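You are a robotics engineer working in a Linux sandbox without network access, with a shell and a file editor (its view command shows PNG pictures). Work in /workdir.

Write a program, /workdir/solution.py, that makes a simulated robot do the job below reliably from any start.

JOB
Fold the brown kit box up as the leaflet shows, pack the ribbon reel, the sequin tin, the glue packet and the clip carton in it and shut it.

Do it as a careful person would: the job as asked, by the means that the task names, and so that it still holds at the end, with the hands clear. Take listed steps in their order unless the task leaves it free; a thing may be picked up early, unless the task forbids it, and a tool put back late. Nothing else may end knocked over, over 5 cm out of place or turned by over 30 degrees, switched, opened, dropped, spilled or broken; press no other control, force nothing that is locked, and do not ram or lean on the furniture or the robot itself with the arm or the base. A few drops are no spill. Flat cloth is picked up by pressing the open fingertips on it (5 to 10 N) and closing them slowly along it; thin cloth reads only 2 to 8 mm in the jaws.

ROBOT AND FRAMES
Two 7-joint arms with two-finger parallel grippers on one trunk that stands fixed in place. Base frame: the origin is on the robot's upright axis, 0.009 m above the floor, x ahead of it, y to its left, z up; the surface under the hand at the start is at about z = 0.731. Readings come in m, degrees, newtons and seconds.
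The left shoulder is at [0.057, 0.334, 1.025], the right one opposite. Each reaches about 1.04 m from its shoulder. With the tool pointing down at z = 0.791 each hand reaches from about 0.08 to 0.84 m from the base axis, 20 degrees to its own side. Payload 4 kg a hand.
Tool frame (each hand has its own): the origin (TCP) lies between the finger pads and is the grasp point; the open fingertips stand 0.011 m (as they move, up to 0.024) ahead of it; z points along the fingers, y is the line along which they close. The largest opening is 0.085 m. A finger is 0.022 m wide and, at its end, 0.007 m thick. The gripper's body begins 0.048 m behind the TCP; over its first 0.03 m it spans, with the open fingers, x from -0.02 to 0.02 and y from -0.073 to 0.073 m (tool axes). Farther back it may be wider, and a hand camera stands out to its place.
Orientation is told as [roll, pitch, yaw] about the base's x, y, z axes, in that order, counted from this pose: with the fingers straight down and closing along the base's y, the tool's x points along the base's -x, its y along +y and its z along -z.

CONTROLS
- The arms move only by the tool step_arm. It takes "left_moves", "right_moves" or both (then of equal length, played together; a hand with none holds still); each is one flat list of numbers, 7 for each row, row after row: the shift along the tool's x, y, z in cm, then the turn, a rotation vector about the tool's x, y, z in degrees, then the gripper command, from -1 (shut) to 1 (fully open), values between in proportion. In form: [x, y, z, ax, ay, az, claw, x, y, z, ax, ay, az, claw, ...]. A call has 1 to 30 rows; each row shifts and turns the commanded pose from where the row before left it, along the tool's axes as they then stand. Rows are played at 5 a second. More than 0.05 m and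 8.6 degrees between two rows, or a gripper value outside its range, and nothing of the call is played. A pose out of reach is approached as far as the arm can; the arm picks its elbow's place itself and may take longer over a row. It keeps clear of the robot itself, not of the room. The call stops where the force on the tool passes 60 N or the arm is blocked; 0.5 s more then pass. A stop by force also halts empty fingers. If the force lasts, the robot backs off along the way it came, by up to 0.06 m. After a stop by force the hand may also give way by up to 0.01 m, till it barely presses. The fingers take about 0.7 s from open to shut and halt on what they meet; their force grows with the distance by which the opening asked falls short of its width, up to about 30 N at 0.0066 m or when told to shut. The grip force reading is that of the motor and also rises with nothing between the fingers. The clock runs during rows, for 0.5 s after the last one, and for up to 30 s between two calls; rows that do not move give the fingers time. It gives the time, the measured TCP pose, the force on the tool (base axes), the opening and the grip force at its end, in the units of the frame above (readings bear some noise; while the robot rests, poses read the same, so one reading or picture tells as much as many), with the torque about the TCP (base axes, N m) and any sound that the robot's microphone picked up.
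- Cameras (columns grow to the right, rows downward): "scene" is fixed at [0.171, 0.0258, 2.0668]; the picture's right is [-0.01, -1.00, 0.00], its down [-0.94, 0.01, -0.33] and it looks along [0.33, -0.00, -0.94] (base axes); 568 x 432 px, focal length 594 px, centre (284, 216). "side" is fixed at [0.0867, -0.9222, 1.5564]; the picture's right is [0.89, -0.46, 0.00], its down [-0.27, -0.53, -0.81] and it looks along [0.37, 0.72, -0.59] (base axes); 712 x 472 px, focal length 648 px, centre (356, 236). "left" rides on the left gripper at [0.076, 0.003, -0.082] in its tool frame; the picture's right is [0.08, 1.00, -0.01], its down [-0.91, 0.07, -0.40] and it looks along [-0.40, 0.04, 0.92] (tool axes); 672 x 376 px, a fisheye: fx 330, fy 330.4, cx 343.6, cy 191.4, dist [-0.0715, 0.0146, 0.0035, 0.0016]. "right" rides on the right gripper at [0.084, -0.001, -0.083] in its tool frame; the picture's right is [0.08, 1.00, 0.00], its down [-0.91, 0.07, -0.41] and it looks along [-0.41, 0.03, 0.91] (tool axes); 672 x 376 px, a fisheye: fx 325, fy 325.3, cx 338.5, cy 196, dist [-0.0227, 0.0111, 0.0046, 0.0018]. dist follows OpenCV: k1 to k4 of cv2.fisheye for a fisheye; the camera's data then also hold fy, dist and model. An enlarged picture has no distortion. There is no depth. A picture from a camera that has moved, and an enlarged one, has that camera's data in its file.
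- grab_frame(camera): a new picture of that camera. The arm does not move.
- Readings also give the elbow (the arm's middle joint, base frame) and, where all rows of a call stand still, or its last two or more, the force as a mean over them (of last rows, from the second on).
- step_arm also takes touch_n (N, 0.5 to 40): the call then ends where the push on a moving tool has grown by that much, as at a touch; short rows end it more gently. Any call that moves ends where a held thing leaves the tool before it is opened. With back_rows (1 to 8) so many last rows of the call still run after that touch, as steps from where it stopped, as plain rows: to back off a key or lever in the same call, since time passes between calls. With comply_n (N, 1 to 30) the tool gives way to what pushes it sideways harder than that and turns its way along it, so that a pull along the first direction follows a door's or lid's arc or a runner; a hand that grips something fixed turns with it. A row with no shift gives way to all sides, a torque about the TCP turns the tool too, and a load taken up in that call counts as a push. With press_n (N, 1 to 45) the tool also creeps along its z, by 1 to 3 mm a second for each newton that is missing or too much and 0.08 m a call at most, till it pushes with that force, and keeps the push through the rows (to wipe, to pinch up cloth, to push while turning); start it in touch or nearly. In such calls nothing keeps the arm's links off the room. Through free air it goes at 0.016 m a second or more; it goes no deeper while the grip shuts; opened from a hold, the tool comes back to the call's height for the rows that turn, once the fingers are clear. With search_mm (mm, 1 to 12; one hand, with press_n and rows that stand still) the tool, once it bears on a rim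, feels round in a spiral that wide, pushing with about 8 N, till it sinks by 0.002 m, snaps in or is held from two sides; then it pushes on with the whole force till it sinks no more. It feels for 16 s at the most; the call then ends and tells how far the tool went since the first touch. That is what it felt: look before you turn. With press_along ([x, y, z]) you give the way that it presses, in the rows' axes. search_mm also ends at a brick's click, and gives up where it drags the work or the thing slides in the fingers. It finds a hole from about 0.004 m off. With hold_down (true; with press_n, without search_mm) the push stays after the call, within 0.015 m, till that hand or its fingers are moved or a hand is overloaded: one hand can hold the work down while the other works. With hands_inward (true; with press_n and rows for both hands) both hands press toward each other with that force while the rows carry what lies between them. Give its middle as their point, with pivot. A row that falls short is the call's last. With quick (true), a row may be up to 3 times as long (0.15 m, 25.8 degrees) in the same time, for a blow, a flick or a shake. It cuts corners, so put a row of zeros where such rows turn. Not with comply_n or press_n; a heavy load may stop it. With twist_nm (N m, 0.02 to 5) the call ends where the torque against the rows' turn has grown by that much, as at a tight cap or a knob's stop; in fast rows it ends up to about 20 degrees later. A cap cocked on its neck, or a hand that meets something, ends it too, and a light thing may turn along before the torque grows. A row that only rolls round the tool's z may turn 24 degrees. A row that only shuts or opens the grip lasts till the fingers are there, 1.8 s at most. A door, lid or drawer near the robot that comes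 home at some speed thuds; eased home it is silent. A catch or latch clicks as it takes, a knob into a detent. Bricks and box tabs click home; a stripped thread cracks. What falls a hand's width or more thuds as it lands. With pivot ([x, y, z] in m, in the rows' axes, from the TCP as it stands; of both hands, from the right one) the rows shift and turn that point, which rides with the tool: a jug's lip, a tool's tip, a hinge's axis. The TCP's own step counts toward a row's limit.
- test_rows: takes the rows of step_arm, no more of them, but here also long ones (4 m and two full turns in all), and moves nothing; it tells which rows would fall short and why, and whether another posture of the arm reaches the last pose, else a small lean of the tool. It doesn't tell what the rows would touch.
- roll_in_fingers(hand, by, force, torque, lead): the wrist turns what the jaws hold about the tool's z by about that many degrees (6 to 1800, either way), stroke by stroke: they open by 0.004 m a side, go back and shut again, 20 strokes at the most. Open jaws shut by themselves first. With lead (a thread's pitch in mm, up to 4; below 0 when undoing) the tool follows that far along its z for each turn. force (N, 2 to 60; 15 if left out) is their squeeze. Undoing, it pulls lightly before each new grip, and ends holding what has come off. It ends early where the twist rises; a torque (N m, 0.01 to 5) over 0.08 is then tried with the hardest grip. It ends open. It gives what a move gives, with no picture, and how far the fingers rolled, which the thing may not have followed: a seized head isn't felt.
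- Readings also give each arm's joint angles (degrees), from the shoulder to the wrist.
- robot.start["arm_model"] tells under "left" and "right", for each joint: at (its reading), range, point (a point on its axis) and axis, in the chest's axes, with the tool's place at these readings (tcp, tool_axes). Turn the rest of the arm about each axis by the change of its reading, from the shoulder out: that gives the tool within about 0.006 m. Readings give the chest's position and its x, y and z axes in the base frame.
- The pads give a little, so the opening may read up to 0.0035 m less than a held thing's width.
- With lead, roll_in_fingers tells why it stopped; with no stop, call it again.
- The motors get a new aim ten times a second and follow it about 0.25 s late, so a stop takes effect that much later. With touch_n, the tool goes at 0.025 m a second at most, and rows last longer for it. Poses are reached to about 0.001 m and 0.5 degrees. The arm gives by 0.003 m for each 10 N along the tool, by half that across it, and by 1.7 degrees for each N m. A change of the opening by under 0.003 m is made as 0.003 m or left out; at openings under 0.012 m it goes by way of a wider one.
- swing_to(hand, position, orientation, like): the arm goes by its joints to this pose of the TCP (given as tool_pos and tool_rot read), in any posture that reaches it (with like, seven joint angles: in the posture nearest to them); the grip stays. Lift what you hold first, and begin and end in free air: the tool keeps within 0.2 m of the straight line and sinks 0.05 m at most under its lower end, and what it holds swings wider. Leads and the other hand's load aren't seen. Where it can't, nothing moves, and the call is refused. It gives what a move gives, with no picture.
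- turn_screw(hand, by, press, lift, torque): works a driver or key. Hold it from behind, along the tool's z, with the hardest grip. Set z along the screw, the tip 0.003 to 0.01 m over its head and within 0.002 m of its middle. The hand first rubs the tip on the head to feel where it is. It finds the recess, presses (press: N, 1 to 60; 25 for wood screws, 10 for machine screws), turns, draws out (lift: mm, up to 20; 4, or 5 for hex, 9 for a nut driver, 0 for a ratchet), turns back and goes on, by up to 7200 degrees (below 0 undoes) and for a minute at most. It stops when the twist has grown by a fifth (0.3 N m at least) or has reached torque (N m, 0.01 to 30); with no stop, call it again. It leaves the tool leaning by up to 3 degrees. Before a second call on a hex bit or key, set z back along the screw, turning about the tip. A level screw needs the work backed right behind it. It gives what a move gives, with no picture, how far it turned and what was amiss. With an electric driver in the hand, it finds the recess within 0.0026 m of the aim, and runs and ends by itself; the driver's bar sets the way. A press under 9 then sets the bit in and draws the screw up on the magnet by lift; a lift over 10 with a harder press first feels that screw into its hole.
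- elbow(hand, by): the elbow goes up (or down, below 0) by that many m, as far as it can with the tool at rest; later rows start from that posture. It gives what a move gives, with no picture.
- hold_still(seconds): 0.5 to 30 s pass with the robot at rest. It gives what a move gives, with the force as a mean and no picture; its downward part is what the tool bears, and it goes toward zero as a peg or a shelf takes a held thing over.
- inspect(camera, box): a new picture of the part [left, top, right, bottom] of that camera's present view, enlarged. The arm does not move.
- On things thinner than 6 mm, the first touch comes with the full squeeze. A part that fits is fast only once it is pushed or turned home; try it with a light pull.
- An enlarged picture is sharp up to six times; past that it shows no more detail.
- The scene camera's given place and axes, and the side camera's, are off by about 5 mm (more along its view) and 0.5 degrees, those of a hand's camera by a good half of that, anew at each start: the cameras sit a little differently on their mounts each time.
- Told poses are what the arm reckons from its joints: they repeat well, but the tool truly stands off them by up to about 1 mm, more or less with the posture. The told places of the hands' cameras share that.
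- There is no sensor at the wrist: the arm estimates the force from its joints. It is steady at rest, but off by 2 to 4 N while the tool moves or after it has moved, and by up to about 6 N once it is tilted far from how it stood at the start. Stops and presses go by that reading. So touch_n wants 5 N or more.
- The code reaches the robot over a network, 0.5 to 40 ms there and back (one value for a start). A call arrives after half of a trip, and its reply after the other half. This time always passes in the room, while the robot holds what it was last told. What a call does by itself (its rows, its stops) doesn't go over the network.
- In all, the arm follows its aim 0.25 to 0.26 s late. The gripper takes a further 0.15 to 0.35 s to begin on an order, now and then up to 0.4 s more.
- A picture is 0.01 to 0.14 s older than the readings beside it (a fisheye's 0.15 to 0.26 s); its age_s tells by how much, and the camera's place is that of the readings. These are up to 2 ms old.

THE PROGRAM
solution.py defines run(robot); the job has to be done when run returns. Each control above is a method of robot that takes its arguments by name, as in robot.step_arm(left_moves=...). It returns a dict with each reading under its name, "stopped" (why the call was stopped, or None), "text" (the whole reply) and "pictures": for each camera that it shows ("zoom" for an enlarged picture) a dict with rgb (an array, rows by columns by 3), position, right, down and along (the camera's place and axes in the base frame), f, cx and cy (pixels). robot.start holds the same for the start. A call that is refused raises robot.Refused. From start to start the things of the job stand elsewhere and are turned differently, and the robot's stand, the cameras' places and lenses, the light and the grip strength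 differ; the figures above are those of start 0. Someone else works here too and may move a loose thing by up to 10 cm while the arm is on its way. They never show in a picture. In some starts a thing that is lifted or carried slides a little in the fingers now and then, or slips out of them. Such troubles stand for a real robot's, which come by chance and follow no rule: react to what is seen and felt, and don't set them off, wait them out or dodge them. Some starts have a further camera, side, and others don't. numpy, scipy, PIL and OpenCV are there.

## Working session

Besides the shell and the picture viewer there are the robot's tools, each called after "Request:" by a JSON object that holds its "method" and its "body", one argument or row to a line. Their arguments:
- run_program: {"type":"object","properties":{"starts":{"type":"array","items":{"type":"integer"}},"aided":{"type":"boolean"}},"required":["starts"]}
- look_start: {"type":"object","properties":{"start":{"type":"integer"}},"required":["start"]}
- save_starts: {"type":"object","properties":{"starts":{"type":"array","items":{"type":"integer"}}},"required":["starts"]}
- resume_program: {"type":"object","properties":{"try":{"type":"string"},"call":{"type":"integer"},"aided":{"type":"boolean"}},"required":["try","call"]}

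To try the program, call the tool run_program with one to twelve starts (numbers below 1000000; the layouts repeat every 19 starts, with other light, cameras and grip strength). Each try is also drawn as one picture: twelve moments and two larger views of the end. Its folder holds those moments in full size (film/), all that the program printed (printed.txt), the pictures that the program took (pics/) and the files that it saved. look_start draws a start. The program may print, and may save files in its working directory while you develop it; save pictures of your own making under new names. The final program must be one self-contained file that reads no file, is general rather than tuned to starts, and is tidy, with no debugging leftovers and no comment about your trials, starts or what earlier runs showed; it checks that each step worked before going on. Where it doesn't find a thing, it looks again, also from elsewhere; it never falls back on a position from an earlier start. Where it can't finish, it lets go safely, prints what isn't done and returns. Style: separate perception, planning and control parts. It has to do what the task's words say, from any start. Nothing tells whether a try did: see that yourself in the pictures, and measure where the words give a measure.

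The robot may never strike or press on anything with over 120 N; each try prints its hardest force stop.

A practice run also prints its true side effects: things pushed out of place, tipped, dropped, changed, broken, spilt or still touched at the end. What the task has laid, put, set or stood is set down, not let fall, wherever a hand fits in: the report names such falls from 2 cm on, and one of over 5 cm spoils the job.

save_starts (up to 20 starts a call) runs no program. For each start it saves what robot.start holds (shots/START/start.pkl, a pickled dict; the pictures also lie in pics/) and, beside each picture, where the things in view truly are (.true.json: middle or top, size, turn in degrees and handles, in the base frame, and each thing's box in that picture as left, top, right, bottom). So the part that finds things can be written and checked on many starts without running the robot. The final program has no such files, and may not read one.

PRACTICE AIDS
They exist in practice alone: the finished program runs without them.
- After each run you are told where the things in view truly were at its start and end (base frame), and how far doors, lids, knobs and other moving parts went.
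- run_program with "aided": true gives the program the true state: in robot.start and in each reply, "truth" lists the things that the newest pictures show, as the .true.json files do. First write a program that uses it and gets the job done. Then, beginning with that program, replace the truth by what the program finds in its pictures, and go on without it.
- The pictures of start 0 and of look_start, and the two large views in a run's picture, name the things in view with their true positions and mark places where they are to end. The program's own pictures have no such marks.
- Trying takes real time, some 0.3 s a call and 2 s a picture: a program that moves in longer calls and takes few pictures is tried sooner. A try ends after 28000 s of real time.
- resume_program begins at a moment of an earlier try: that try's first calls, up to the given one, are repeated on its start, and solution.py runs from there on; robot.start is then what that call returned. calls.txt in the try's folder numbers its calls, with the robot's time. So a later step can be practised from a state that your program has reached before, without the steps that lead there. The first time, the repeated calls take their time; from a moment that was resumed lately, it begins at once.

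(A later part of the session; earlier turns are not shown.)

```bash
cd /workdir && wc -l src/*.py dev/*.py && cat mk.py
```

```text
    96 src/a_base.py
    91 src/b_box.py
   258 src/c_sight.py
   303 src/d_plan.py
   129 src/e_arms.py
   377 src/f_job.py
    11 dev/cam.py
    29 dev/e1.py
    16 dev/e10.py
    41 dev/e11.py
    27 dev/e12.py
    26 dev/e13.py
    16 dev/e14.py
    28 dev/e15.py
    12 dev/e16.py
     9 dev/e2.py
     7 dev/e3.py
    21 dev/e4.py
     6 dev/e5.py
    10 dev/e6.py
    22 dev/e7.py
    19 dev/e8.py
    18 dev/e9.py
    26 dev/fitk.py
    14 dev/fitk2.py
   114 dev/h.py
   113 dev/lib0.py
    47 dev/mock.py
    39 dev/ops.py
   191 dev/ops2.py
    21 dev/outl.py
    20 dev/rect.py
    29 dev/t1.py
    27 dev/t2.py
    17 dev/t3.py
    17 dev/top.py
    20 dev/v.py
    15 dev/zm.py
  2282 total
"""mk.py [final] [last=N] [peek=a,b] [resume=RUNDIR_GLOB:step]"""
import sys,glob,pickle,base64
A=dict(a.split('=') if '=' in a else (a,'') for a in sys.argv[1:])
parts=[open(f).read() for f in sorted(glob.glob('/workdir/src/?_*.py'))]; s=''.join(parts)
if 'final' not in A:
    s+=open('/workdir/dev/h.py').read()+f"JOB0={''.join(parts[:-1]).count(chr(10))}; LAST={A.get('last',99)}; DEV.peek={A.get('peek','').split(',')}\n"; R=''
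    if 'resume' in A:
        d,k=A['resume'].split(':'); fs=sorted(glob.glob(f'/workdir/runs/{d}*/state{k}.pkl')); S=[pickle.load(open(f,'rb')) for f in fs]
        for f,x in zip(fs,S): print(f.split('/')[-2],'step',x['step'],'call',x['n'])
        R=base64.b64encode(pickle.dumps(S)).decode()
    s+=f'RESUME={R!r}\n'
    if 'extra' in A: s+=open(A['extra']).read()
open('/workdir/solution.py','w').write(s); compile(s,'s','exec')
```

```bash
cd /workdir && cat src/a_base.py src/b_box.py
```

```text
"""Fold a roll-end kit box from its flat blank, pack four things in it and shut it.

The card springs back, so walls, ears and wings are folded past their angle until they rest upright. The lid's flap is
left springy: pressing on the front wall from inside, it keeps the lid shut.

Lengths are in mm, angles in degrees and forces in N, except at the robot's own interface.
"""
import re
from collections import namedtuple

import cv2
import numpy as np
from scipy import ndimage, optimize
from scipy.spatial.transform import Rotation

# ======================================================================== geometry

HANDS = ('left', 'right')
SIDE = {'left': 1, 'right': -1}
SHOULDER = {hand: np.array([57.0, 334.0 * SIDE[hand], 1025.0]) for hand in HANDS}
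WRIST_REACH = (285, 725)
UP = np.array([0.0, 0.0, 1.0])
FINGERS_DOWN = np.diag([-1.0, 1.0, -1.0])
OPEN = 85.0

# A waypoint: the point midway between the fingertips, the tool's axes, the opening and the force to exert there.
Way = namedtuple('Way', 'tip axes width push')


class Trouble(Exception):
    """A step that could not be done."""


class Slip(Trouble):
    """A carried thing has left the fingers."""


def sin(deg):
    return np.sin(np.radians(deg))


def cos(deg):
    return np.cos(np.radians(deg))


def turn(axis, deg):
    return Rotation.from_rotvec(np.multiply(axis, np.radians(deg))).as_matrix()


def wrap(deg, period=360):
    return (deg + period / 2) % period - period / 2


def sweep(first, last, step):
    return np.linspace(first, last, int(np.ceil(abs(last - first) / step)) + 1)


def other(hand):
    return 'left' if hand == 'right' else 'right'


def tool(yaw, lean_u=0, lean_v=0):
    """Axes of a tool that points down, turned by yaw, with its wrist leaning toward +u and +v."""
    return turn([0, 1, 0], lean_u) @ turn([1, 0, 0], -lean_v) @ turn(UP, yaw) @ FINGERS_DOWN


def at(tip, axes, width=0, push=(0, 0, 0)):
    return Way(np.asarray(tip, float), axes, width, np.asarray(push, float))


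def level(way, z):
    """The same waypoint at another height, touching nothing."""
    return at([*way.tip[:2], z], way.axes, way.width)


class Frame:
    """A level frame (u, v, z) that lies on the table."""

    def __init__(self, x, y, z, yaw):
        self.origin = np.array([x, y, z], float)
        self.yaw = float(yaw)
        self.axes = turn(UP, yaw)

    def world(self, local):
        return self.origin + np.asarray(local, float) @ self.axes.T

    def local(self, world):
        return (np.asarray(world, float) - self.origin) @ self.axes

    def world_way(self, way):
        return Way(self.world(way.tip), self.axes @ way.axes, way.width, self.axes @ way.push)

    def local_way(self, way):
        return Way(self.local(way.tip), self.axes.T @ way.axes, way.width, way.push @ self.axes)


# ------------------------------------------------------------------------ the box and the hands
# The box's frame: origin under the middle of its base, u away from the robot, v toward the front wall.

CARD = 3.0
Panel = namedtuple('Panel', 'parent hinge outward outline')


def mirrored(half):
    return half + [(-u, v) for u, v in reversed(half)]


PANELS = {
    'base': Panel(None, (0, 0), (0, 1), mirrored([(81.5, -86.5), (81.5, 86.5)])),
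    'front wall': Panel('base', (0, 86.5), (0, 1), mirrored([(82, 86.5), (82, 134.5)])),
    'wall top': Panel('front wall', (0, 134.5), (0, 1), mirrored([(78.5, 134.5), (78.5, 141)])),
    'inner wall': Panel('wall top', (0, 141), (0, 1),
                        mirrored([(78.5, 141), (75.5, 187), (62, 187), (61, 190), (29, 190), (28, 187)])),
    'back wall': Panel('base', (0, -86.5), (0, -1), mirrored([(81.5, -86.5), (81.5, -134.5)])),
    'lid': Panel('back wall', (0, -134.5), (0, -1), mirrored([(77, -134.5), (77, -296.7)])),
    'flap': Panel('lid', (0, -296.7), (0, -1), mirrored([(71.5, -296.7), (60, -335.4)])),
}
for _end, _s in (('near', -1), ('far', 1)):
    for _name, _parent, _hinge, _outward, _outline in (
            ('side', 'base', (81.5, 0), (1, 0), [(81.5, -82.5), (128.8, -82.5), (128.8, 82.5), (81.5, 82.5)]),
            ('front ear', _end + ' side', (81.5, 82.5), (0, 1),
             [(84.5, 82.5), (126.7, 82.5), (126.7, 123.5), (116.7, 143), (84.5, 143)]),
            ('back ear', _end + ' side', (81.5, -82.5), (0, -1),
             [(84.5, -82.5), (126.7, -82.5), (126.7, -117.5), (117, -137), (84.5, -137)]),
            ('wing', 'lid', (76.5, 0), (1, 0),
             [(76.5, -138.5), (85, -141.5), (91, -146), (99, -154), (108.5, -168), (116.3, -184), (116.3, -274),
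              (76.5, -290)])):
        PANELS[f'{_end} {_name}'] = Panel(_parent, *(np.multiply(part, [_s, 1]) for part in (_hinge, _outward, _outline)))


def folded(name, points, angles):
    """Where points of a panel of the flat blank come to lie when the creases stand at these angles."""
    points = np.asarray(points, float)
    while name:
        panel = PANELS[name]
        if angles.get(name):
            hinge = np.array([*panel.hinge, CARD / 2])
            points = hinge + (points - hinge) @ turn(np.cross([*panel.outward, 0], UP), angles[name]).T
        name = panel.parent
    return points


def rim(outline, spacing=4):
    """Points along an outline, and the outward direction at each."""
    corners = np.array([(u, v, 0) for u, v in outline], float)
    following = np.roll(corners, -1, axis=0)
    sense = np.sign(np.cross(corners, following)[:, 2].sum())
    points, outward = [], []
    for start, end in zip(corners, following):
        length = np.linalg.norm(end - start)
        count = max(1, round(length / spacing))
        points += [start + (end - start) * (k + 0.5) / count for k in range(count)]
        outward += [sense * np.cross(end - start, UP) / length] * count
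    return np.array(points), np.array(outward)


RIMS = {name: rim(panel.outline) for name, panel in PANELS.items()}


def tip_length(width):
    """How far the fingertips stand ahead of the TCP at this opening."""
    return -32.94 + np.sqrt(57.15 ** 2 - (width / 2 - 4.9) ** 2)


def wrist(way):
    return way.tip - way.axes[:, 2] * (310 + tip_length(way.width))


def hand_state(reading, hand):
    """A hand as a reading of the robot gives it, as a waypoint."""
    axes = Rotation.from_euler('xyz', reading[hand + '_tool_rot'], degrees=True).as_matrix() @ FINGERS_DOWN
    width = float(np.clip(1000 * reading[hand + '_width'], 0, 85))
    tip = 1000 * np.array(reading[hand + '_tool_pos']) + axes[:, 2] * tip_length(width)
    return Way(tip, axes, width, -np.array(reading[hand + '_wrist_force']))


def clearance(way, points):
    """Roughly how far points are from a hand that stands at a waypoint; below 0 inside it."""
    x, y, z = np.moveaxis((points - way.tip) @ way.axes, -1, 0)
    half = way.width / 2
    across = np.interp(-z, [0, 6, 34, 75, 105, 110], [half + 7, half + 13, half + 16, 63 + half / 4, 63 + half / 4, 47])
    behind = np.interp(-z, [34, 40, 90, 95], [11, 20, 20, 47])
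    ahead = np.interp(-z, [34, 40, 85, 90, 140, 145], [11, 20, 20, 104, 104, 47])
    between = np.minimum(half - np.abs(y), z + 45)
    return np.max([z, np.abs(y) - across, x - ahead, -x - behind, between], axis=0)
```

```bash
cd /workdir && cat src/c_sight.py
```

```text
# ======================================================================== perception

TABLE_GUESS = 738.0
BOX_REACH = 400
CELL = 4.0

# The colour of a thing, as weights on the logarithms of red, green and blue, and how much it outdoes its ground in that.
Kind = namedtuple('Kind', 'colour contrast round')
KINDS = {
    'ribbon reel': Kind((1, -0.5, -0.5), 0.18, True),
    'sequin tin': Kind((-0.7, 1, -0.3), 0.18, True),
    'glue packet': Kind((0.2, 0.3, 0.5), 0.15, False),
    'clip carton': Kind((-0.2, -0.8, 1), 0.18, False),
}
# A thing as seen from above; yaw is the direction of its length.
Thing = namedtuple('Thing', 'middle yaw length width')
# A straight border on the table: the points p with (p - point) @ inward > 0 are on its free side.
Border = namedtuple('Border', 'point inward half_length')


def sample(image, pixels):
    """An image's values at these (column, row) places; NaN outside it."""
    places = pixels.astype(np.float32)
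    return cv2.remap(image, places[..., 0], places[..., 1], cv2.INTER_LINEAR, borderValue=(np.nan,) * 4)


def hue(rgb):
    """Two numbers for a colour that don't change with its brightness."""
    logs = np.log(rgb + 6)
    return np.stack([logs[..., 0] - logs[..., 2], logs[..., 1] - (logs[..., 0] + logs[..., 2]) / 2], axis=-1)


def level_grid(middle, reach, z, cell):
    """A square of level points, x along its rows and y along its columns."""
    steps = np.arange(-round(reach / cell), round(reach / cell) + 1) * cell
    return np.stack(np.broadcast_arrays(middle[0] + steps[:, None], middle[1] + steps, float(z)), axis=-1)


class View:
    """One picture, with its camera and with the hands that may hide part of it."""

    def __init__(self, camera, lens, mount, hands):
        self.camera, self.lens, self.mount, self.hands = camera, lens, mount, hands
        self.rgb = np.asarray(lens['rgb'], np.float32)

    def placement(self):
        """The camera's place and axes, set right by the shift and turn of its mount."""
        axes = np.column_stack([self.lens[key] for key in ('right', 'down', 'along')])
        place = 1000 * np.asarray(self.lens['position']) + axes @ self.mount[:3]
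        return place, axes @ Rotation.from_rotvec(self.mount[3:], degrees=True).as_matrix()

    def project(self, points):
        place, axes = self.placement()
        rays = (points - place) @ axes
        if self.lens.get('model') == 'fisheye':
            off_axis = np.hypot(rays[..., 0], rays[..., 1]) + 1e-9
            angle = np.arctan2(off_axis, rays[..., 2])
            scale = angle * np.polyval([*self.lens['dist'][::-1], 1], angle ** 2) / off_axis
        else:
            scale = 1 / np.maximum(rays[..., 2], 1)
        focal = [self.lens['f'], self.lens.get('fy', self.lens['f'])]
        return rays[..., :2] * scale[..., None] * focal + [self.lens['cx'] - 0.5, self.lens['cy'] - 0.5]

    def colours(self, points):
        return sample(self.rgb, self.project(points))

    def hidden(self, points):
        place = self.placement()[0]
        lines = place + np.linspace(0.12, 1, 70)[:, None, None] * (points - place)
        away = np.linalg.norm(lines - place, axis=-1) > 45
        return np.any([(clearance(hand, lines) < 4) & away for hand in self.hands], axis=(0, 1))

    def silhouette(self, frame, angles):
        """The points of the box that lie on its outline in this picture: panel, flat place and outward direction."""
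        cover, found = np.zeros(self.rgb.shape[:2], np.float32), []
        for name, (points, outward) in RIMS.items():
            under, over, beyond, along = self.project(frame.world(folded(
                name, [points, points + CARD * UP, points + outward, points + np.cross(UP, outward)], angles)))
            normal = (along - under) @ [[0, 1], [-1, 0]]
            normal *= (np.sign(np.sum(normal * (beyond - under), axis=1)) / np.linalg.norm(normal, axis=1))[:, None]
            upper = np.sum(normal * (over - under), axis=1, keepdims=True) > 0
            outline = np.where(upper, over, under)
            cv2.fillPoly(cover, [np.round(np.clip(outline, -5000, 5000) * 16).astype(np.int32)], 1, shift=4)
            found.append((np.full(len(points), name), points + CARD * UP * upper, normal, outline))
        names, points, normals, pixels = map(np.concatenate, zip(*found))
        free = sample(cover, pixels + np.array([2.0, 4.0, 6.0])[:, None, None] * normals).max(axis=0) < 0.3
        for name in set(names[free]):
            mine = free & (names == name)
            free[mine] = ~self.hidden(frame.world(folded(name, points[mine], angles)))
        return names[free], points[free], normals[free], pixels[free]

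    def card_edges(self, frame, angles, card, reach):
        """Where card meets its ground within reach of the box's outline; NaN where it doesn't."""
        names, points, normals, pixels = self.silhouette(frame, angles)
        if not len(names):
            return names, points, normals, np.zeros(0)
        span = int(reach * self.lens['f'] / (self.placement()[0][2] - frame.origin[2])) + 6
        offsets = np.arange(-span, span + 0.1, 0.5)
        profiles = sample(self.rgb, pixels[:, None] + offsets[:, None] * normals[:, None])
        like = ndimage.uniform_filter1d(np.nan_to_num(likeness(profiles, card)), 5, axis=1)
        fall = -ndimage.gaussian_filter1d(profiles[..., 0] - profiles[..., 2], 2, axis=1, order=1)
        rank = np.where((like[:, :-12] > 0) & (like[:, 12:] < 0), np.nan_to_num(fall[:, 6:-6]), 0)
        best = rank.argmax(axis=1) + 6
        near = best[:, None] + np.arange(-3, 4)
        weights = np.maximum(np.take_along_axis(fall, near, axis=1), 1e-3) ** 2
        offset = np.where(rank.max(axis=1) > 0.5, np.sum(weights * offsets[near], axis=1) / weights.sum(axis=1), np.nan)
        return names, points, normals, np.sum(pixels * normals, axis=1) + offset


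def likeness(rgb, card):
    """From 1 for the card's hue down to -1 for quite another."""
    return np.clip(2 - np.linalg.norm(hue(rgb) - card, axis=-1) / 0.17, -1, 1)


class Sight:
    """Keeps track of where the box is and how its creases stand, and finds the other things."""

    def __init__(self):
        self.frame = Frame(480, 60, TABLE_GUESS, 0)
        self.angles = dict.fromkeys(PANELS, 0.0)
        self.mounts = {camera: np.zeros(6) for camera in ('scene', *HANDS)}
        self.card = {}

    def view(self, camera, reply, reading):
        return View(camera, reply['pictures'][camera], self.mounts[camera], [hand_state(reading, hand) for hand in HANDS])

    def learn_card(self, view):
        """Take the card's hue in this camera from the flat blank."""
        colours = view.colours(self.frame.world(level_grid((0, -20), 65, CARD, 3) * [1, 3, 1]))
        self.card[view.camera] = np.median(hue(colours[colours[..., 0] > 0.6 * np.nanmedian(colours[..., 0])]), axis=0)

    def find_blank(self, view):
        """Search a view of the whole table for the flat blank."""
        hues = hue(view.colours(level_grid((480, 0), 300, TABLE_GUESS, 4))).reshape(-1, 2)
        low, high = np.nanpercentile(hues[:, 0], [80, 96])
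        self.card[view.camera] = np.median(hues[(hues[:, 0] >= low) & (hues[:, 0] <= high)], axis=0)
        self.search(view, 320, 180)
        self.learn_card(view)
        return self.fit([view], reaches=(14, 7, 4)) > 0.5

    def shadow(self, view, yaw):
        """What the box, so turned, covers of the table around its middle in this view."""
        eye, origin = view.placement()[0], self.frame.origin
        cover = np.zeros((2 * round(BOX_REACH / CELL) + 1,) * 2, np.float32)
        for name, panel in PANELS.items():
            corners = Frame(*origin, yaw).world(folded(name, [(*corner, CARD) for corner in panel.outline], self.angles))
            cast = eye + (corners - eye) * (origin[2] + CARD - eye[2]) / np.minimum(corners[:, 2:] - eye[2], -10) - origin
            cv2.fillPoly(cover, [np.round((cast[:, 1::-1] + BOX_REACH) / CELL).astype(np.int32)], 1)
        return cover

    def search(self, view, reach, swing):
        """Move the frame to where, within reach and swing, the box covers card best."""
        points = level_grid(self.frame.origin, BOX_REACH + reach, self.frame.origin[2] + CARD, CELL)
        like = np.nan_to_num(likeness(view.colours(points), self.card[view.camera])).astype(np.float32)
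        best = -np.inf, None
        for yaw in self.frame.yaw + sweep(-swing, swing, 3):
            cover = self.shadow(view, yaw)
            template = 2 * cover - cv2.dilate(cover, np.ones((9, 9))) - 0.7 * cv2.erode(cover, np.ones((9, 9)))
            _, score, _, (column, row) = cv2.minMaxLoc(cv2.matchTemplate(like, template, cv2.TM_CCORR))
            if score > best[0]:
                best = score, Frame(*(self.frame.origin + [row * CELL - reach, column * CELL - reach, 0]), wrap(yaw))
        self.frame = best[1]

    def choose(self, views, creases, guesses):
        """Fit the box from each guess at its creases and keep the best fit, if it is good enough."""
        frame, angles = self.frame, dict(self.angles)
        fits = [(0.55, frame, angles)]
        for guess in guesses:
            self.frame = frame
            self.angles.update({**angles, **guess})
            fits.append((self.fit(views, creases), self.frame, dict(self.angles)))
        _, self.frame, best = max(fits, key=lambda fit: fit[0])
        self.angles.update(best)
        return best is not angles

    def fit(self, views, creases=(), mounts=False, reaches=(14, 7, 3, 2)):
        """Fit the frame, the angles of these creases and, if asked, the cameras' mounts to the box's outline.

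        Gives the share of the outline that is then seen where it should be.
        """
        cameras = sorted({view.camera for view in views}) if mounts else []
        z = self.frame.origin[2]
        first = np.concatenate([[*self.frame.origin[:2], self.frame.yaw], [self.angles[name] for name in creases],
                                *(self.mounts[camera] for camera in cameras)])
        leeway = np.array([10, 10, 4] + [20] * len(creases) + [2, 2, 5, 0.3, 0.3, 0.3] * len(cameras))

        def misfit(values, edges):
            self.frame = Frame(*values[:2], z, values[2])
            self.angles.update(zip(creases, values[3:]))
            for camera, mount in zip(cameras, values[3 + len(creases):].reshape(-1, 6)):
                self.mounts[camera][:] = mount
            errors = []
            for view, (names, points, normals, seen) in zip(views, edges):
                points = points.copy()
                for name in set(names):
                    points[names == name] = folded(name, points[names == name], self.angles)
                errors.append(np.sum(view.project(self.frame.world(points)) * normals, axis=1) - seen)
            return np.concatenate(errors)

        values = first
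        for reach in reaches:
            edges = [view.card_edges(self.frame, self.angles, self.card[view.camera], reach) for view in views]
            values = optimize.least_squares(
                lambda trial: np.append(np.nan_to_num(misfit(trial, edges)), (trial - first) / leeway),
                values, x_scale=leeway, loss='cauchy', f_scale=reach / 3, ftol=1e-4).x
        errors = misfit(values, edges)
        return np.sum(np.abs(errors) < 2) / max(len(errors), 30)

    def borders(self, view):
        """The table's near edge and the leaflet's foot."""
        around = np.concatenate([points + 14 * outward for points, outward in RIMS.values()])
        colours = view.colours(self.frame.world(around)[None])
        table = np.median(colours[likeness(colours, self.card[view.camera]) < -0.5], axis=0)
        steps, best = np.arange(-420, 421, 3.0), {-1: (0.1, None), 1: (0.1, None)}
        for yaw in sweep(-36, 36, 1):
            line = Frame(*self.frame.world([0, -70, 0]), yaw)
            points = line.world(np.stack(np.broadcast_arrays(steps[:, None], np.arange(-520, 521, 10), 0), axis=-1))
            colours = view.colours(points)
            lighter = np.log((colours[..., 2] + 6) / (table[2] + 6))
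            foreign = np.minimum(np.hypot(np.linalg.norm(hue(colours) - hue(table), axis=-1), 0.4 * lighter) / 0.3, 1)
            foreign[np.all(np.abs(self.frame.local(points)[..., :2] + [0, 72]) < [135, 270], axis=-1)] = 0.5
            for side, feature, length in ((-1, foreign, 1000), (1, np.clip(lighter / 0.7, 0, 1), 420)):
                strips = ndimage.uniform_filter1d(np.nan_to_num(feature), length // 10, axis=1, mode='constant')
                rise = ndimage.correlate1d(strips, side * np.repeat([-1, 1], 5) / 5, axis=0) * (side * steps > 20)[:, None]
                if rise.max() > best[side][0]:
                    point = points[np.unravel_index(rise.argmax(), rise.shape)]
                    best[side] = rise.max(), Border(point, -side * line.axes[:, 0], length / 2)
        return best[-1][1], best[1][1]

    def find_thing(self, view, name, near, reach, cell):
        """The best match for a thing within reach of a place, or None."""
        kind, z = KINDS[name], near[2]
        points = level_grid(near, reach, z, cell)
        shade = np.log(view.colours(points) + 6) @ kind.colour
        seen = np.isfinite(shade)
        if not seen.any():
            return None
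        shade = ndimage.gaussian_filter(np.where(seen, shade, np.nanmax(shade)), 0.6)
        best = kind.contrast, None
        for level in np.arange(np.percentile(shade, 20), shade.max(), 0.04):
            for contour in cv2.findContours((shade > level).astype(np.uint8), cv2.RETR_LIST, cv2.CHAIN_APPROX_SIMPLE)[0]:
                hull = cv2.convexHull(contour)[:, 0, ::-1].astype(np.float32)
                middle, sides, yaw = cv2.minAreaRect(hull)
                width, length = (np.sort(sides) + 0.7) * cell
                fill = cv2.contourArea(hull) / max(np.prod(sides), 1)
                if not (36 < width and length < min(70, 1.35 * width) and 0.7 < fill < 0.88 if kind.round else
                        15 < width < 58 and 38 < length < 76 and fill > 0.84):
                    continue
                border, outward = rim(hull, 1)
                inner, outer = (ndimage.map_coordinates(shade, (border + step * outward)[:, :2].T, order=1, mode='nearest')
                                for step in np.array([-1, 1]) * (1 + 1.2 / cell) + 0.4)
                score = np.percentile(inner - outer, 25)
                if score > best[0]:
                    best = score, Thing(points[0, 0] + [*np.multiply(middle, cell), 0],
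                                        wrap(yaw + 90 * (sides[1] > sides[0]), 180), length, width)
        return best[1]
```

```bash
cd /workdir && cat src/d_plan.py
```

```text
# ======================================================================== planning

# ------------------------------------------------------------------------ folding
# All paths are lists of waypoints in the box's frame.

ABOVE = 80.0
FINGERTIPS = np.array([(i * x, j * y, z) for x, y, z in ((10, 5, 0), (11, 7, -2), (7.5, 13, -7))
                       for i in (-1, 1) for j in (-1, 1)])

# One hand holds the box down while the other works and, from its lookout, checks the work.
Stance = namedtuple('Stance', 'holder hold lookout')
SIDE_STANCE = Stance('right', at((0, -30, CARD), tool(-180, 0, -30), 0, (0, 0, -28)), at((0, 110, 130), tool(270)))
EAR_STANCE = Stance('left', at((0, 10, CARD), tool(270, 0, 25), 0, (0, 0, -26)), at((0, -170, 130), tool(-270)))
FRONT_STANCE = Stance('right', at((0, -30, CARD), tool(0, 0, -30), 0, (0, 0, -28)), at((-40, 160, 130), tool(180)))
WING_STANCE = Stance('left', at((0, -200, CARD), tool(270, 0, 22), 0, (0, 0, -24)), at((0, -260, 130), tool(-270)))
BACK_STANCE = Stance('left', at((0, 10, CARD), tool(270, 0, 20), 0, (0, 0, -20)), at((-40, -280, 220), tool(-180)))
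LID_STANCE = Stance('left', at((0, 92, 48), tool(270, 0, 25), 0, (0, 0, -15)), at((-40, -280, 220), tool(-180)))


def landing(hold):
    """Down onto a hold, with its force coming on by degrees."""
    return [level(hold, hold.tip[2] + 9), level(hold, hold.tip[2]), hold._replace(push=hold.push / 2), hold]


def touching(point, normal, axes, force):
    """The shut fingertips against a face, at this point of it."""
    corners = FINGERTIPS @ axes.T
    depth = corners @ normal
    contact = np.average(corners, axis=0, weights=np.exp(depth.min() - depth))
    return at(point - contact - normal * (depth.min() - contact @ normal), axes, 0, -force * normal)


class Flap:
    """A panel that lies flat and is folded up with the back of the shut fingers."""

    def __init__(self, name, hinge, length, yaw):
        self.name, self.hinge, self.length, self.axes = name, np.array(hinge), length, tool(yaw)
        self.inward = -np.array(PANELS[name].outward)

    def point(self, ahead, z, push_ahead=0, push_up=0):
        return at((*(self.hinge + ahead * self.inward), z), self.axes, 0, (*(push_ahead * self.inward), push_up))

    def approach(self):
        return [self.point(-self.length - 12, z) for z in (ABOVE, 10, 4)]

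    def lift(self, top=80, first=17, force=17, bite=3):
        """Along the table into the panel's edge, then up along its arc: friction takes the edge along."""
        edge, radius = -self.length - 5, self.length - bite

        def on_edge(angle, inward):
            across = np.interp(angle, [0, 15], [60, 200]) / self.length
            return self.point(-radius * cos(angle) - 1.5 * sin(angle) - 5, 1.5 + radius * sin(angle) - 1.5 * cos(angle),
                              inward * cos(angle) + across * sin(angle), across * cos(angle) - inward * sin(angle))

        engage = [self.point(edge - 6, 0, 0, -4), self.point(edge, 0, 4, -6),
                  self.point(edge + bite / 2, -1, 0.7 * first, -7), self.point(edge + bite, -1, first + 2, -7)]
        rise = [on_edge(angle, np.interp(angle, [0, 15], [first, force])) for angle in sweep(0, top, 8)]
        leave = [on_edge(top, 4), self.point(-self.length * cos(top) - 12, self.length + 6),
                 self.point(-self.length - 20, self.length + 6)]
        return engage, rise, leave

    def behind(self, angle):
        """The fingers against the outer face of the panel at this angle."""
        if angle <= 90:
            return self.point(-self.length * cos(angle) - 1.5 * sin(angle) - 13, max(self.length * sin(angle) - 14, 4))
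        radius, flank = self.length - 10, np.interp(angle, [130, 150], [1, 0])
        return self.point(-radius * cos(angle) - 1.5 * sin(angle) - 5 - 8 * flank,
                          radius * sin(angle) - 1.5 * cos(angle) + 1.5 - 6 * flank,
                          150 / radius * sin(angle), 150 / radius * cos(angle))

    def overfold(self, top):
        there = [self.point(-self.length - 20, 12)] + [self.behind(a) for a in (*sweep(35, 90, 11), *sweep(100, top, 11))]
        return there, [self.behind(angle) for angle in (*sweep(top, 95, 16), 75, 50)]


SIDES = [Flap('near side', (-81.5, 20), 47.3, 270), Flap('far side', (81.5, 20), 47.3, 270)]
WINGS = [Flap('near wing', (-76.5, -245), 39.8, -270), Flap('far wing', (76.5, -245), 39.8, -270)]
LID_FLAP = Flap('flap', (0, -296.7), 38.3, -180)
INNER_WALL = Flap('inner wall', (0, 137), 50, 180)


def ear_paths(name, top=160):
    """Round the crease of an ear that stands in line with its side, and back; pushing low keeps the side upright."""
    hinge = np.array([*PANELS[name].hinge, 8])
    straight, inward = np.array([*PANELS[name].outward, 0]), np.array([-np.sign(hinge[0]), 0, 0])

    def behind(angle, gap=0):
        axes = tool(270 * straight[1], inward[0] * np.interp(angle, [50, 120], [0, 20]))
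        ahead = inward * cos(angle) - straight * sin(angle)
        depth = CARD / 2 + gap + (FINGERTIPS @ axes.T @ ahead).max()
        return at(hinge + 40 * (straight * cos(angle) + inward * sin(angle)) - depth * ahead, axes)

    return [behind(0, 28)] + [behind(angle) for angle in sweep(0, top, 12)], [behind(angle) for angle in sweep(top, 60, 18)]


def front_wall_paths():
    """Under the lifted inner wall, on till the front wall stands, then over the top to roll the inner wall down."""
    def under(wall, inner):
        slope, lean, depth = wall + inner, np.interp(wall, [25, 75], [20, 0]), np.interp(wall, [20, 80], [21, 11])
        edge = np.array([86.5 + 54 * cos(wall) + 49 * cos(slope) + 1.5 * sin(slope),
                         1.5 + 54 * sin(wall) + 49 * sin(slope) - 1.5 * cos(slope)])
        upward, back = np.array([sin(lean), cos(lean)]), np.array([cos(lean), -sin(lean)])
        flank = np.interp(slope + lean, [125, 150], [1, 0])
        below = depth * upward if slope + lean < 90 else depth * np.array([cos(slope), sin(slope)]) + 6 * flank * upward
        v, z = edge - below + (5 + 8 * flank) * back
        return at((45, v, max(z, 4)), tool(180, 0, lean), 0, (0, -2.5, 0))

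    def over(inner):
        radius, lead = np.interp(inner, [85, 95], [38, 28]), np.interp(inner, [85, 95], [5, -5])
        return at((45, 87.5 - radius * sin(inner) + 1.5 * cos(inner) + lead, 57 + radius * cos(inner) + 1.5 * sin(inner)),
                  tool(180, np.interp(inner, [55, 100], [0, 7])), 0, np.array([0, max(cos(inner), 0), 1]) * -130 / radius)

    approach = [at((45, 212, 30), tool(180, 0, 20)), at((45, 206, 5), tool(180, 0, 20))]
    rise = [under(0, 20)] + [under(wall, np.interp(wall, [0, 12, 50], [36, 52, 54]))
                             for wall in (0, *sweep(0, 15, 4), *sweep(20, 84, 8))]
    return approach, rise, [over(inner) for inner in (55, 62, 70, 80, 90, 100, 110, 120, 128, 135)]


def astride_wall(z, width, gap=0):
    """One finger outside the front wall, by this gap, and one inside the box."""
    return at((-45, min(88 + gap - width / 2, 83.5), z), tool(0, -8), width)


def on_wall(u, force):
    return at((u, 78 + u / 11, 52), tool(180, u / 6.5), 0, (0, 0, -force))


# ------------------------------------------------------------------------ the lid

def holding_flap(wall, flap, width=0, out=19):
    """The fingers along the lid's flap while it lifts the back wall to this angle."""
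    angles = {'back wall': wall, 'lid': min(0.7 * wall, 9), 'flap': flap + np.interp(wall, [0, 48], [8, 0])}
    return at(folded('flap', (0, -296.7 - out, CARD / 2), angles), tool(-180, 0, sum(angles.values()) - 90), width)


def behind_lid(wall, lid, radius=147, lean=42):
    """The fingertips on the lid's outer face, this far from its crease."""
    point = folded('lid', (0, -134.5 - radius, 0), {'back wall': wall, 'lid': lid})
    return touching(point, -np.array([0, sin(wall + lid), cos(wall + lid)]), tool(-180, 0, -lean), 1)


def astride_lid(lid, width=78, gap=0, tilt=13, force=1):
    """One finger on the lid and one behind the back wall, by this gap."""
    slope = 90 - lid
    lean = slope + tilt
    v = -88 - gap + 78 * cos(lean)
    front = np.array([0, v, 49.5 + 1.5 / cos(slope) + (v + 86.5) * sin(slope) / cos(slope)])
    return at(front - width / 2 * np.array([0, cos(lean), sin(lean)]), tool(-180, 0, -lean), width,
              (0, force * sin(slope), -force * cos(slope)))


def before_flap(lid, flap, force=0, gap=0):
    """The fingers against the edge of the flap that hangs over the front wall."""
    edge = folded('flap', (0, -335, 0), {'back wall': 90, 'lid': lid, 'flap': flap})
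    return at(edge + [0, 10 + gap, -10], tool(270, 0, 10), 0, (0, -force, 0))


# ------------------------------------------------------------------------ packing

THING_HEIGHT = 19.0
SPOTS = {'ribbon reel': (-30, 22), 'sequin tin': (30, 22), 'glue packet': (-29, -39), 'clip carton': (31, -39)}
RAISED = 215.0


def obstacles(frame, angles, things, leaflet):
    """Points on the box, on loose things and on the leaflet."""
    points = [folded(name, outline, angles) for name, (outline, _) in RIMS.items()]
    for thing in things:
        outline = rim(mirrored([(0.3, -0.5), (0.5, -0.3), (0.5, 0.3), (0.3, 0.5)]) * np.array([thing.length, thing.width]))[0]
        points.append(frame.local(Frame(*thing.middle, thing.yaw).world(outline)))
    if leaflet:
        along, up = (grid.reshape(-1, 1) for grid in np.meshgrid(sweep(-1, 1, 0.1), sweep(0, 260, 15)))
        points.append(frame.local(leaflet.point + along * leaflet.half_length * np.cross(UP, leaflet.inward)
                                  + up * (UP - 0.6 * leaflet.inward)))
    return np.concatenate(points)


def packing_yaw(name, hand):
    return 180 if KINDS[name].round else 270


def grasp(name, thing, hand, frame, points):
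    """The open hand around a thing, turned so that it keeps clear of these points."""
    u, v, _ = frame.local(thing.middle)
    width = min(thing.width + 16, OPEN)
    yaws = sweep(0, 345, 15) if KINDS[name].round else thing.yaw - frame.yaw + np.array([0, 180])

    def worth(yaw):
        room = min(clearance(at((u, v, z), tool(yaw), width), points).min() for z in (4, 40, 80))
        return min(room, 12) - abs(wrap(yaw - 150 * SIDE[hand])) / 40

    return at((u, v, 7 if max(abs(u), abs(v)) < 80 else 4), tool(max(yaws, key=worth)), width)


def viewing(grip):
    """Above a grip, drawn back so that the hand's camera looks nearly straight down on it."""
    return level(grip._replace(tip=grip.tip - 60 * grip.axes[:, 0]), 90)


def carry_path(name, hand, grip):
    """From where a thing is gripped to over its spot, low and round the far side of the raised lid."""
    u, v, _ = grip.tip
    axes, low, high = tool(packing_yaw(name, hand)), 32, 68
    if v < -90:
        corners = [(152, -375, low), (152, -230, low), (152, -160, high), (112, -85, high)]
        path = [level(grip, low), at((u, min(v, -375), low), grip.axes, grip.width)]
    else:
        corners = []
        share = min(1, 150 / max(abs(u), abs(v), 1))
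        path = [level(grip, low)] + [at((share * u, share * v, z), grip.axes, grip.width) for z in (low, high)]
    return path + [at(corner, axes, grip.width) for corner in corners + [(*SPOTS[name], high)]]


# ------------------------------------------------------------------------ where to work

# The room that a stage needs, in the box's frame: each hand's outermost poses, the points that must lie on the table,
# those that must stay short of the leaflet, and the patches (middle, half sizes) where no loose thing may be.
Room = namedtuple('Room', 'poses near far patches')
LID_PATCHES = [(0, -110, 82, 25), (0, -220, 117, 70), (0, -315, 68, 20)]
# Where the left arm could reach this far ahead of the front wall, it comes at that wall clear of the right arm.
ELBOW_ROOM = at((165, 515, 0), tool(180))
TRAY_ROOM = Room(
    {'left': [at((u, v, ABOVE), tool(270)) for u, v in ((-145, 20), (145, 20), (-125, 130), (125, 130))]
     + front_wall_paths()[0] + [ELBOW_ROOM],
     'right': [at((u, -120, ABOVE), tool(-270)) for u in (-125, 125)] + [SIDE_STANCE.hold, astride_wall(85, 15)]},
    [(-152, 20), (-85, -135), (-80, 190)], [(180, 20), (155, 130), (155, -130), (130, -272)],
    [(0, 0, 137, 142), (0, 20, 156, 15), (0, 165, 78, 25), (22, 205, 36, 23)] + LID_PATCHES)
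LID_ROOM = Room(
    {'left': [WING_STANCE.hold, LID_STANCE.hold, at((30, 20, 100), tool(180))],
     'right': [way for flap in (*WINGS, LID_FLAP) for way in flap.approach()]
     + [at((u, v, 68), tool(270)) for u, v in ((152, -160), (112, -85))]
     + [holding_flap(55, 72), holding_flap(0, 60), at((0, -350, 50), behind_lid(0, 0).axes)]},
    [(-140, -245), (-90, 90), (-15, -365)], [(170, -245), (175, -160), (175, -375), (100, 90)],
    [(0, 0, 85, 90), (0, -245, 148, 15), (0, -352, 15, 20)] + LID_PATCHES)


def plane(points):
    return np.asarray(points, float)[..., :2] @ [1, 1j]


def work_place(room, frame, borders, things):
    """The place on the table, near the box's present one, that gives it this room best."""
    x, y, yaw = (np.append(grid, now)[:, None] for grid, now in zip(
        np.meshgrid(sweep(360, 640, 8), sweep(-140, 280, 8), sweep(-24, 21, 3)), [*frame.origin[:2], frame.yaw]))

    def lack(margin):
        return np.sum(np.minimum(margin, 0) ** 2, axis=1)

    def crowding(origin, spin):
        cost = 0
        for border, points in zip(borders, (room.near, room.far)):
            if border:
                places = (origin + spin * plane(points) - plane(border.point)) / plane(border.inward)
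                margin = np.maximum(places.real, np.abs(places.imag) - border.half_length - 50)
                cost += lack(margin) + 0.05 * lack(margin - 20)
        for thing in things:
            place, patches = (plane(thing.middle) - origin) / spin, np.array(room.patches)
            gaps = np.abs(np.stack([place.real, place.imag], axis=-1) - patches[:, :2]) - patches[:, 2:]
            gap = np.linalg.norm(np.maximum(gaps, 0), axis=-1) + np.minimum(gaps.max(axis=-1), 0)
            margin = gap.min(axis=1, keepdims=True) - 34
            cost += lack(margin) + 0.05 * lack(margin - 20)
        return cost

    origin, spin = x + 1j * y, np.exp(1j * np.radians(yaw))
    cost = crowding(origin, spin) + 0.05 * crowding((origin + origin[-1]) / 2, np.sqrt(spin * spin[-1]))
    for hand in HANDS:
        wrists = np.array([wrist(way) for way in room.poses[hand]])
        reach = np.hypot(np.abs(origin + spin * plane(wrists) - plane(SHOULDER[hand])),
                         frame.origin[2] + wrists[:, 2] - SHOULDER[hand][2])
        margin = np.minimum(reach - WRIST_REACH[0], WRIST_REACH[1] - reach)
        cost += 2 * lack(margin) + 0.05 * lack(margin - 30)
    shift = np.abs(origin - origin[-1] + (spin - spin[-1]) * plane([(0, 150), (0, -300)])).mean(axis=1)
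    best = np.argmin(cost + 0.3 * shift + 15 * (shift > 0) + 10 * lack(24 - np.abs(yaw)))
    return Frame(x[best, 0], y[best, 0], frame.origin[2], yaw[best, 0])


def surveying(frame):
    """Poses, in the base frame, from which both hands see the blank from three sides."""
    x, y, z = frame.world([0, -60, 0])
    return [{hand: at((np.clip(x, 400, 520), y + 140 * SIDE[hand], z + height), tool(yaw * SIDE[hand])) for hand in HANDS}
            for yaw, height in ((20, 210), (135, 150), (270, 180))]


def dragging(frame, goal, edge):
    """Where the two hands press on the box to slide it: far apart, within reach and over the table."""
    def worth(way):
        support = (frame.world(way.tip) - edge.point) @ edge.inward if edge else np.inf
        reach = min(np.linalg.norm(place.world(wrist(way)) - SHOULDER['right']) for place in (frame, goal))
        return 10 * min(support - 35, reach - WRIST_REACH[0], 0) - way.tip[0] - way.tip[1]

    choice = [at((u, v, CARD), tool(-270, 0, -10), 0, (0, 0, -8)) for u in (0, 25) for v in sweep(-210, -110, 10)]
    return {'left': at((0, 30, CARD), tool(270, 0, 10), 0, (0, 0, -8)), 'right': max(choice, key=worth)}


def drag_path(hold, first, last):
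    """A hold's path in the base frame while the box slides from one place to another."""
    start, end = ([*frame.origin, frame.yaw] for frame in (first, last))
    count = int(max(np.linalg.norm(last.origin - first.origin) / 8, abs(last.yaw - first.yaw) / 2)) + 2
    shift = last.world(hold.tip) - first.world(hold.tip)
    push = hold.push + 5 * shift / max(np.linalg.norm(shift), 10)
    return [Frame(*values).world_way(hold)._replace(push=push) for values in np.linspace(start, end, count)]
```

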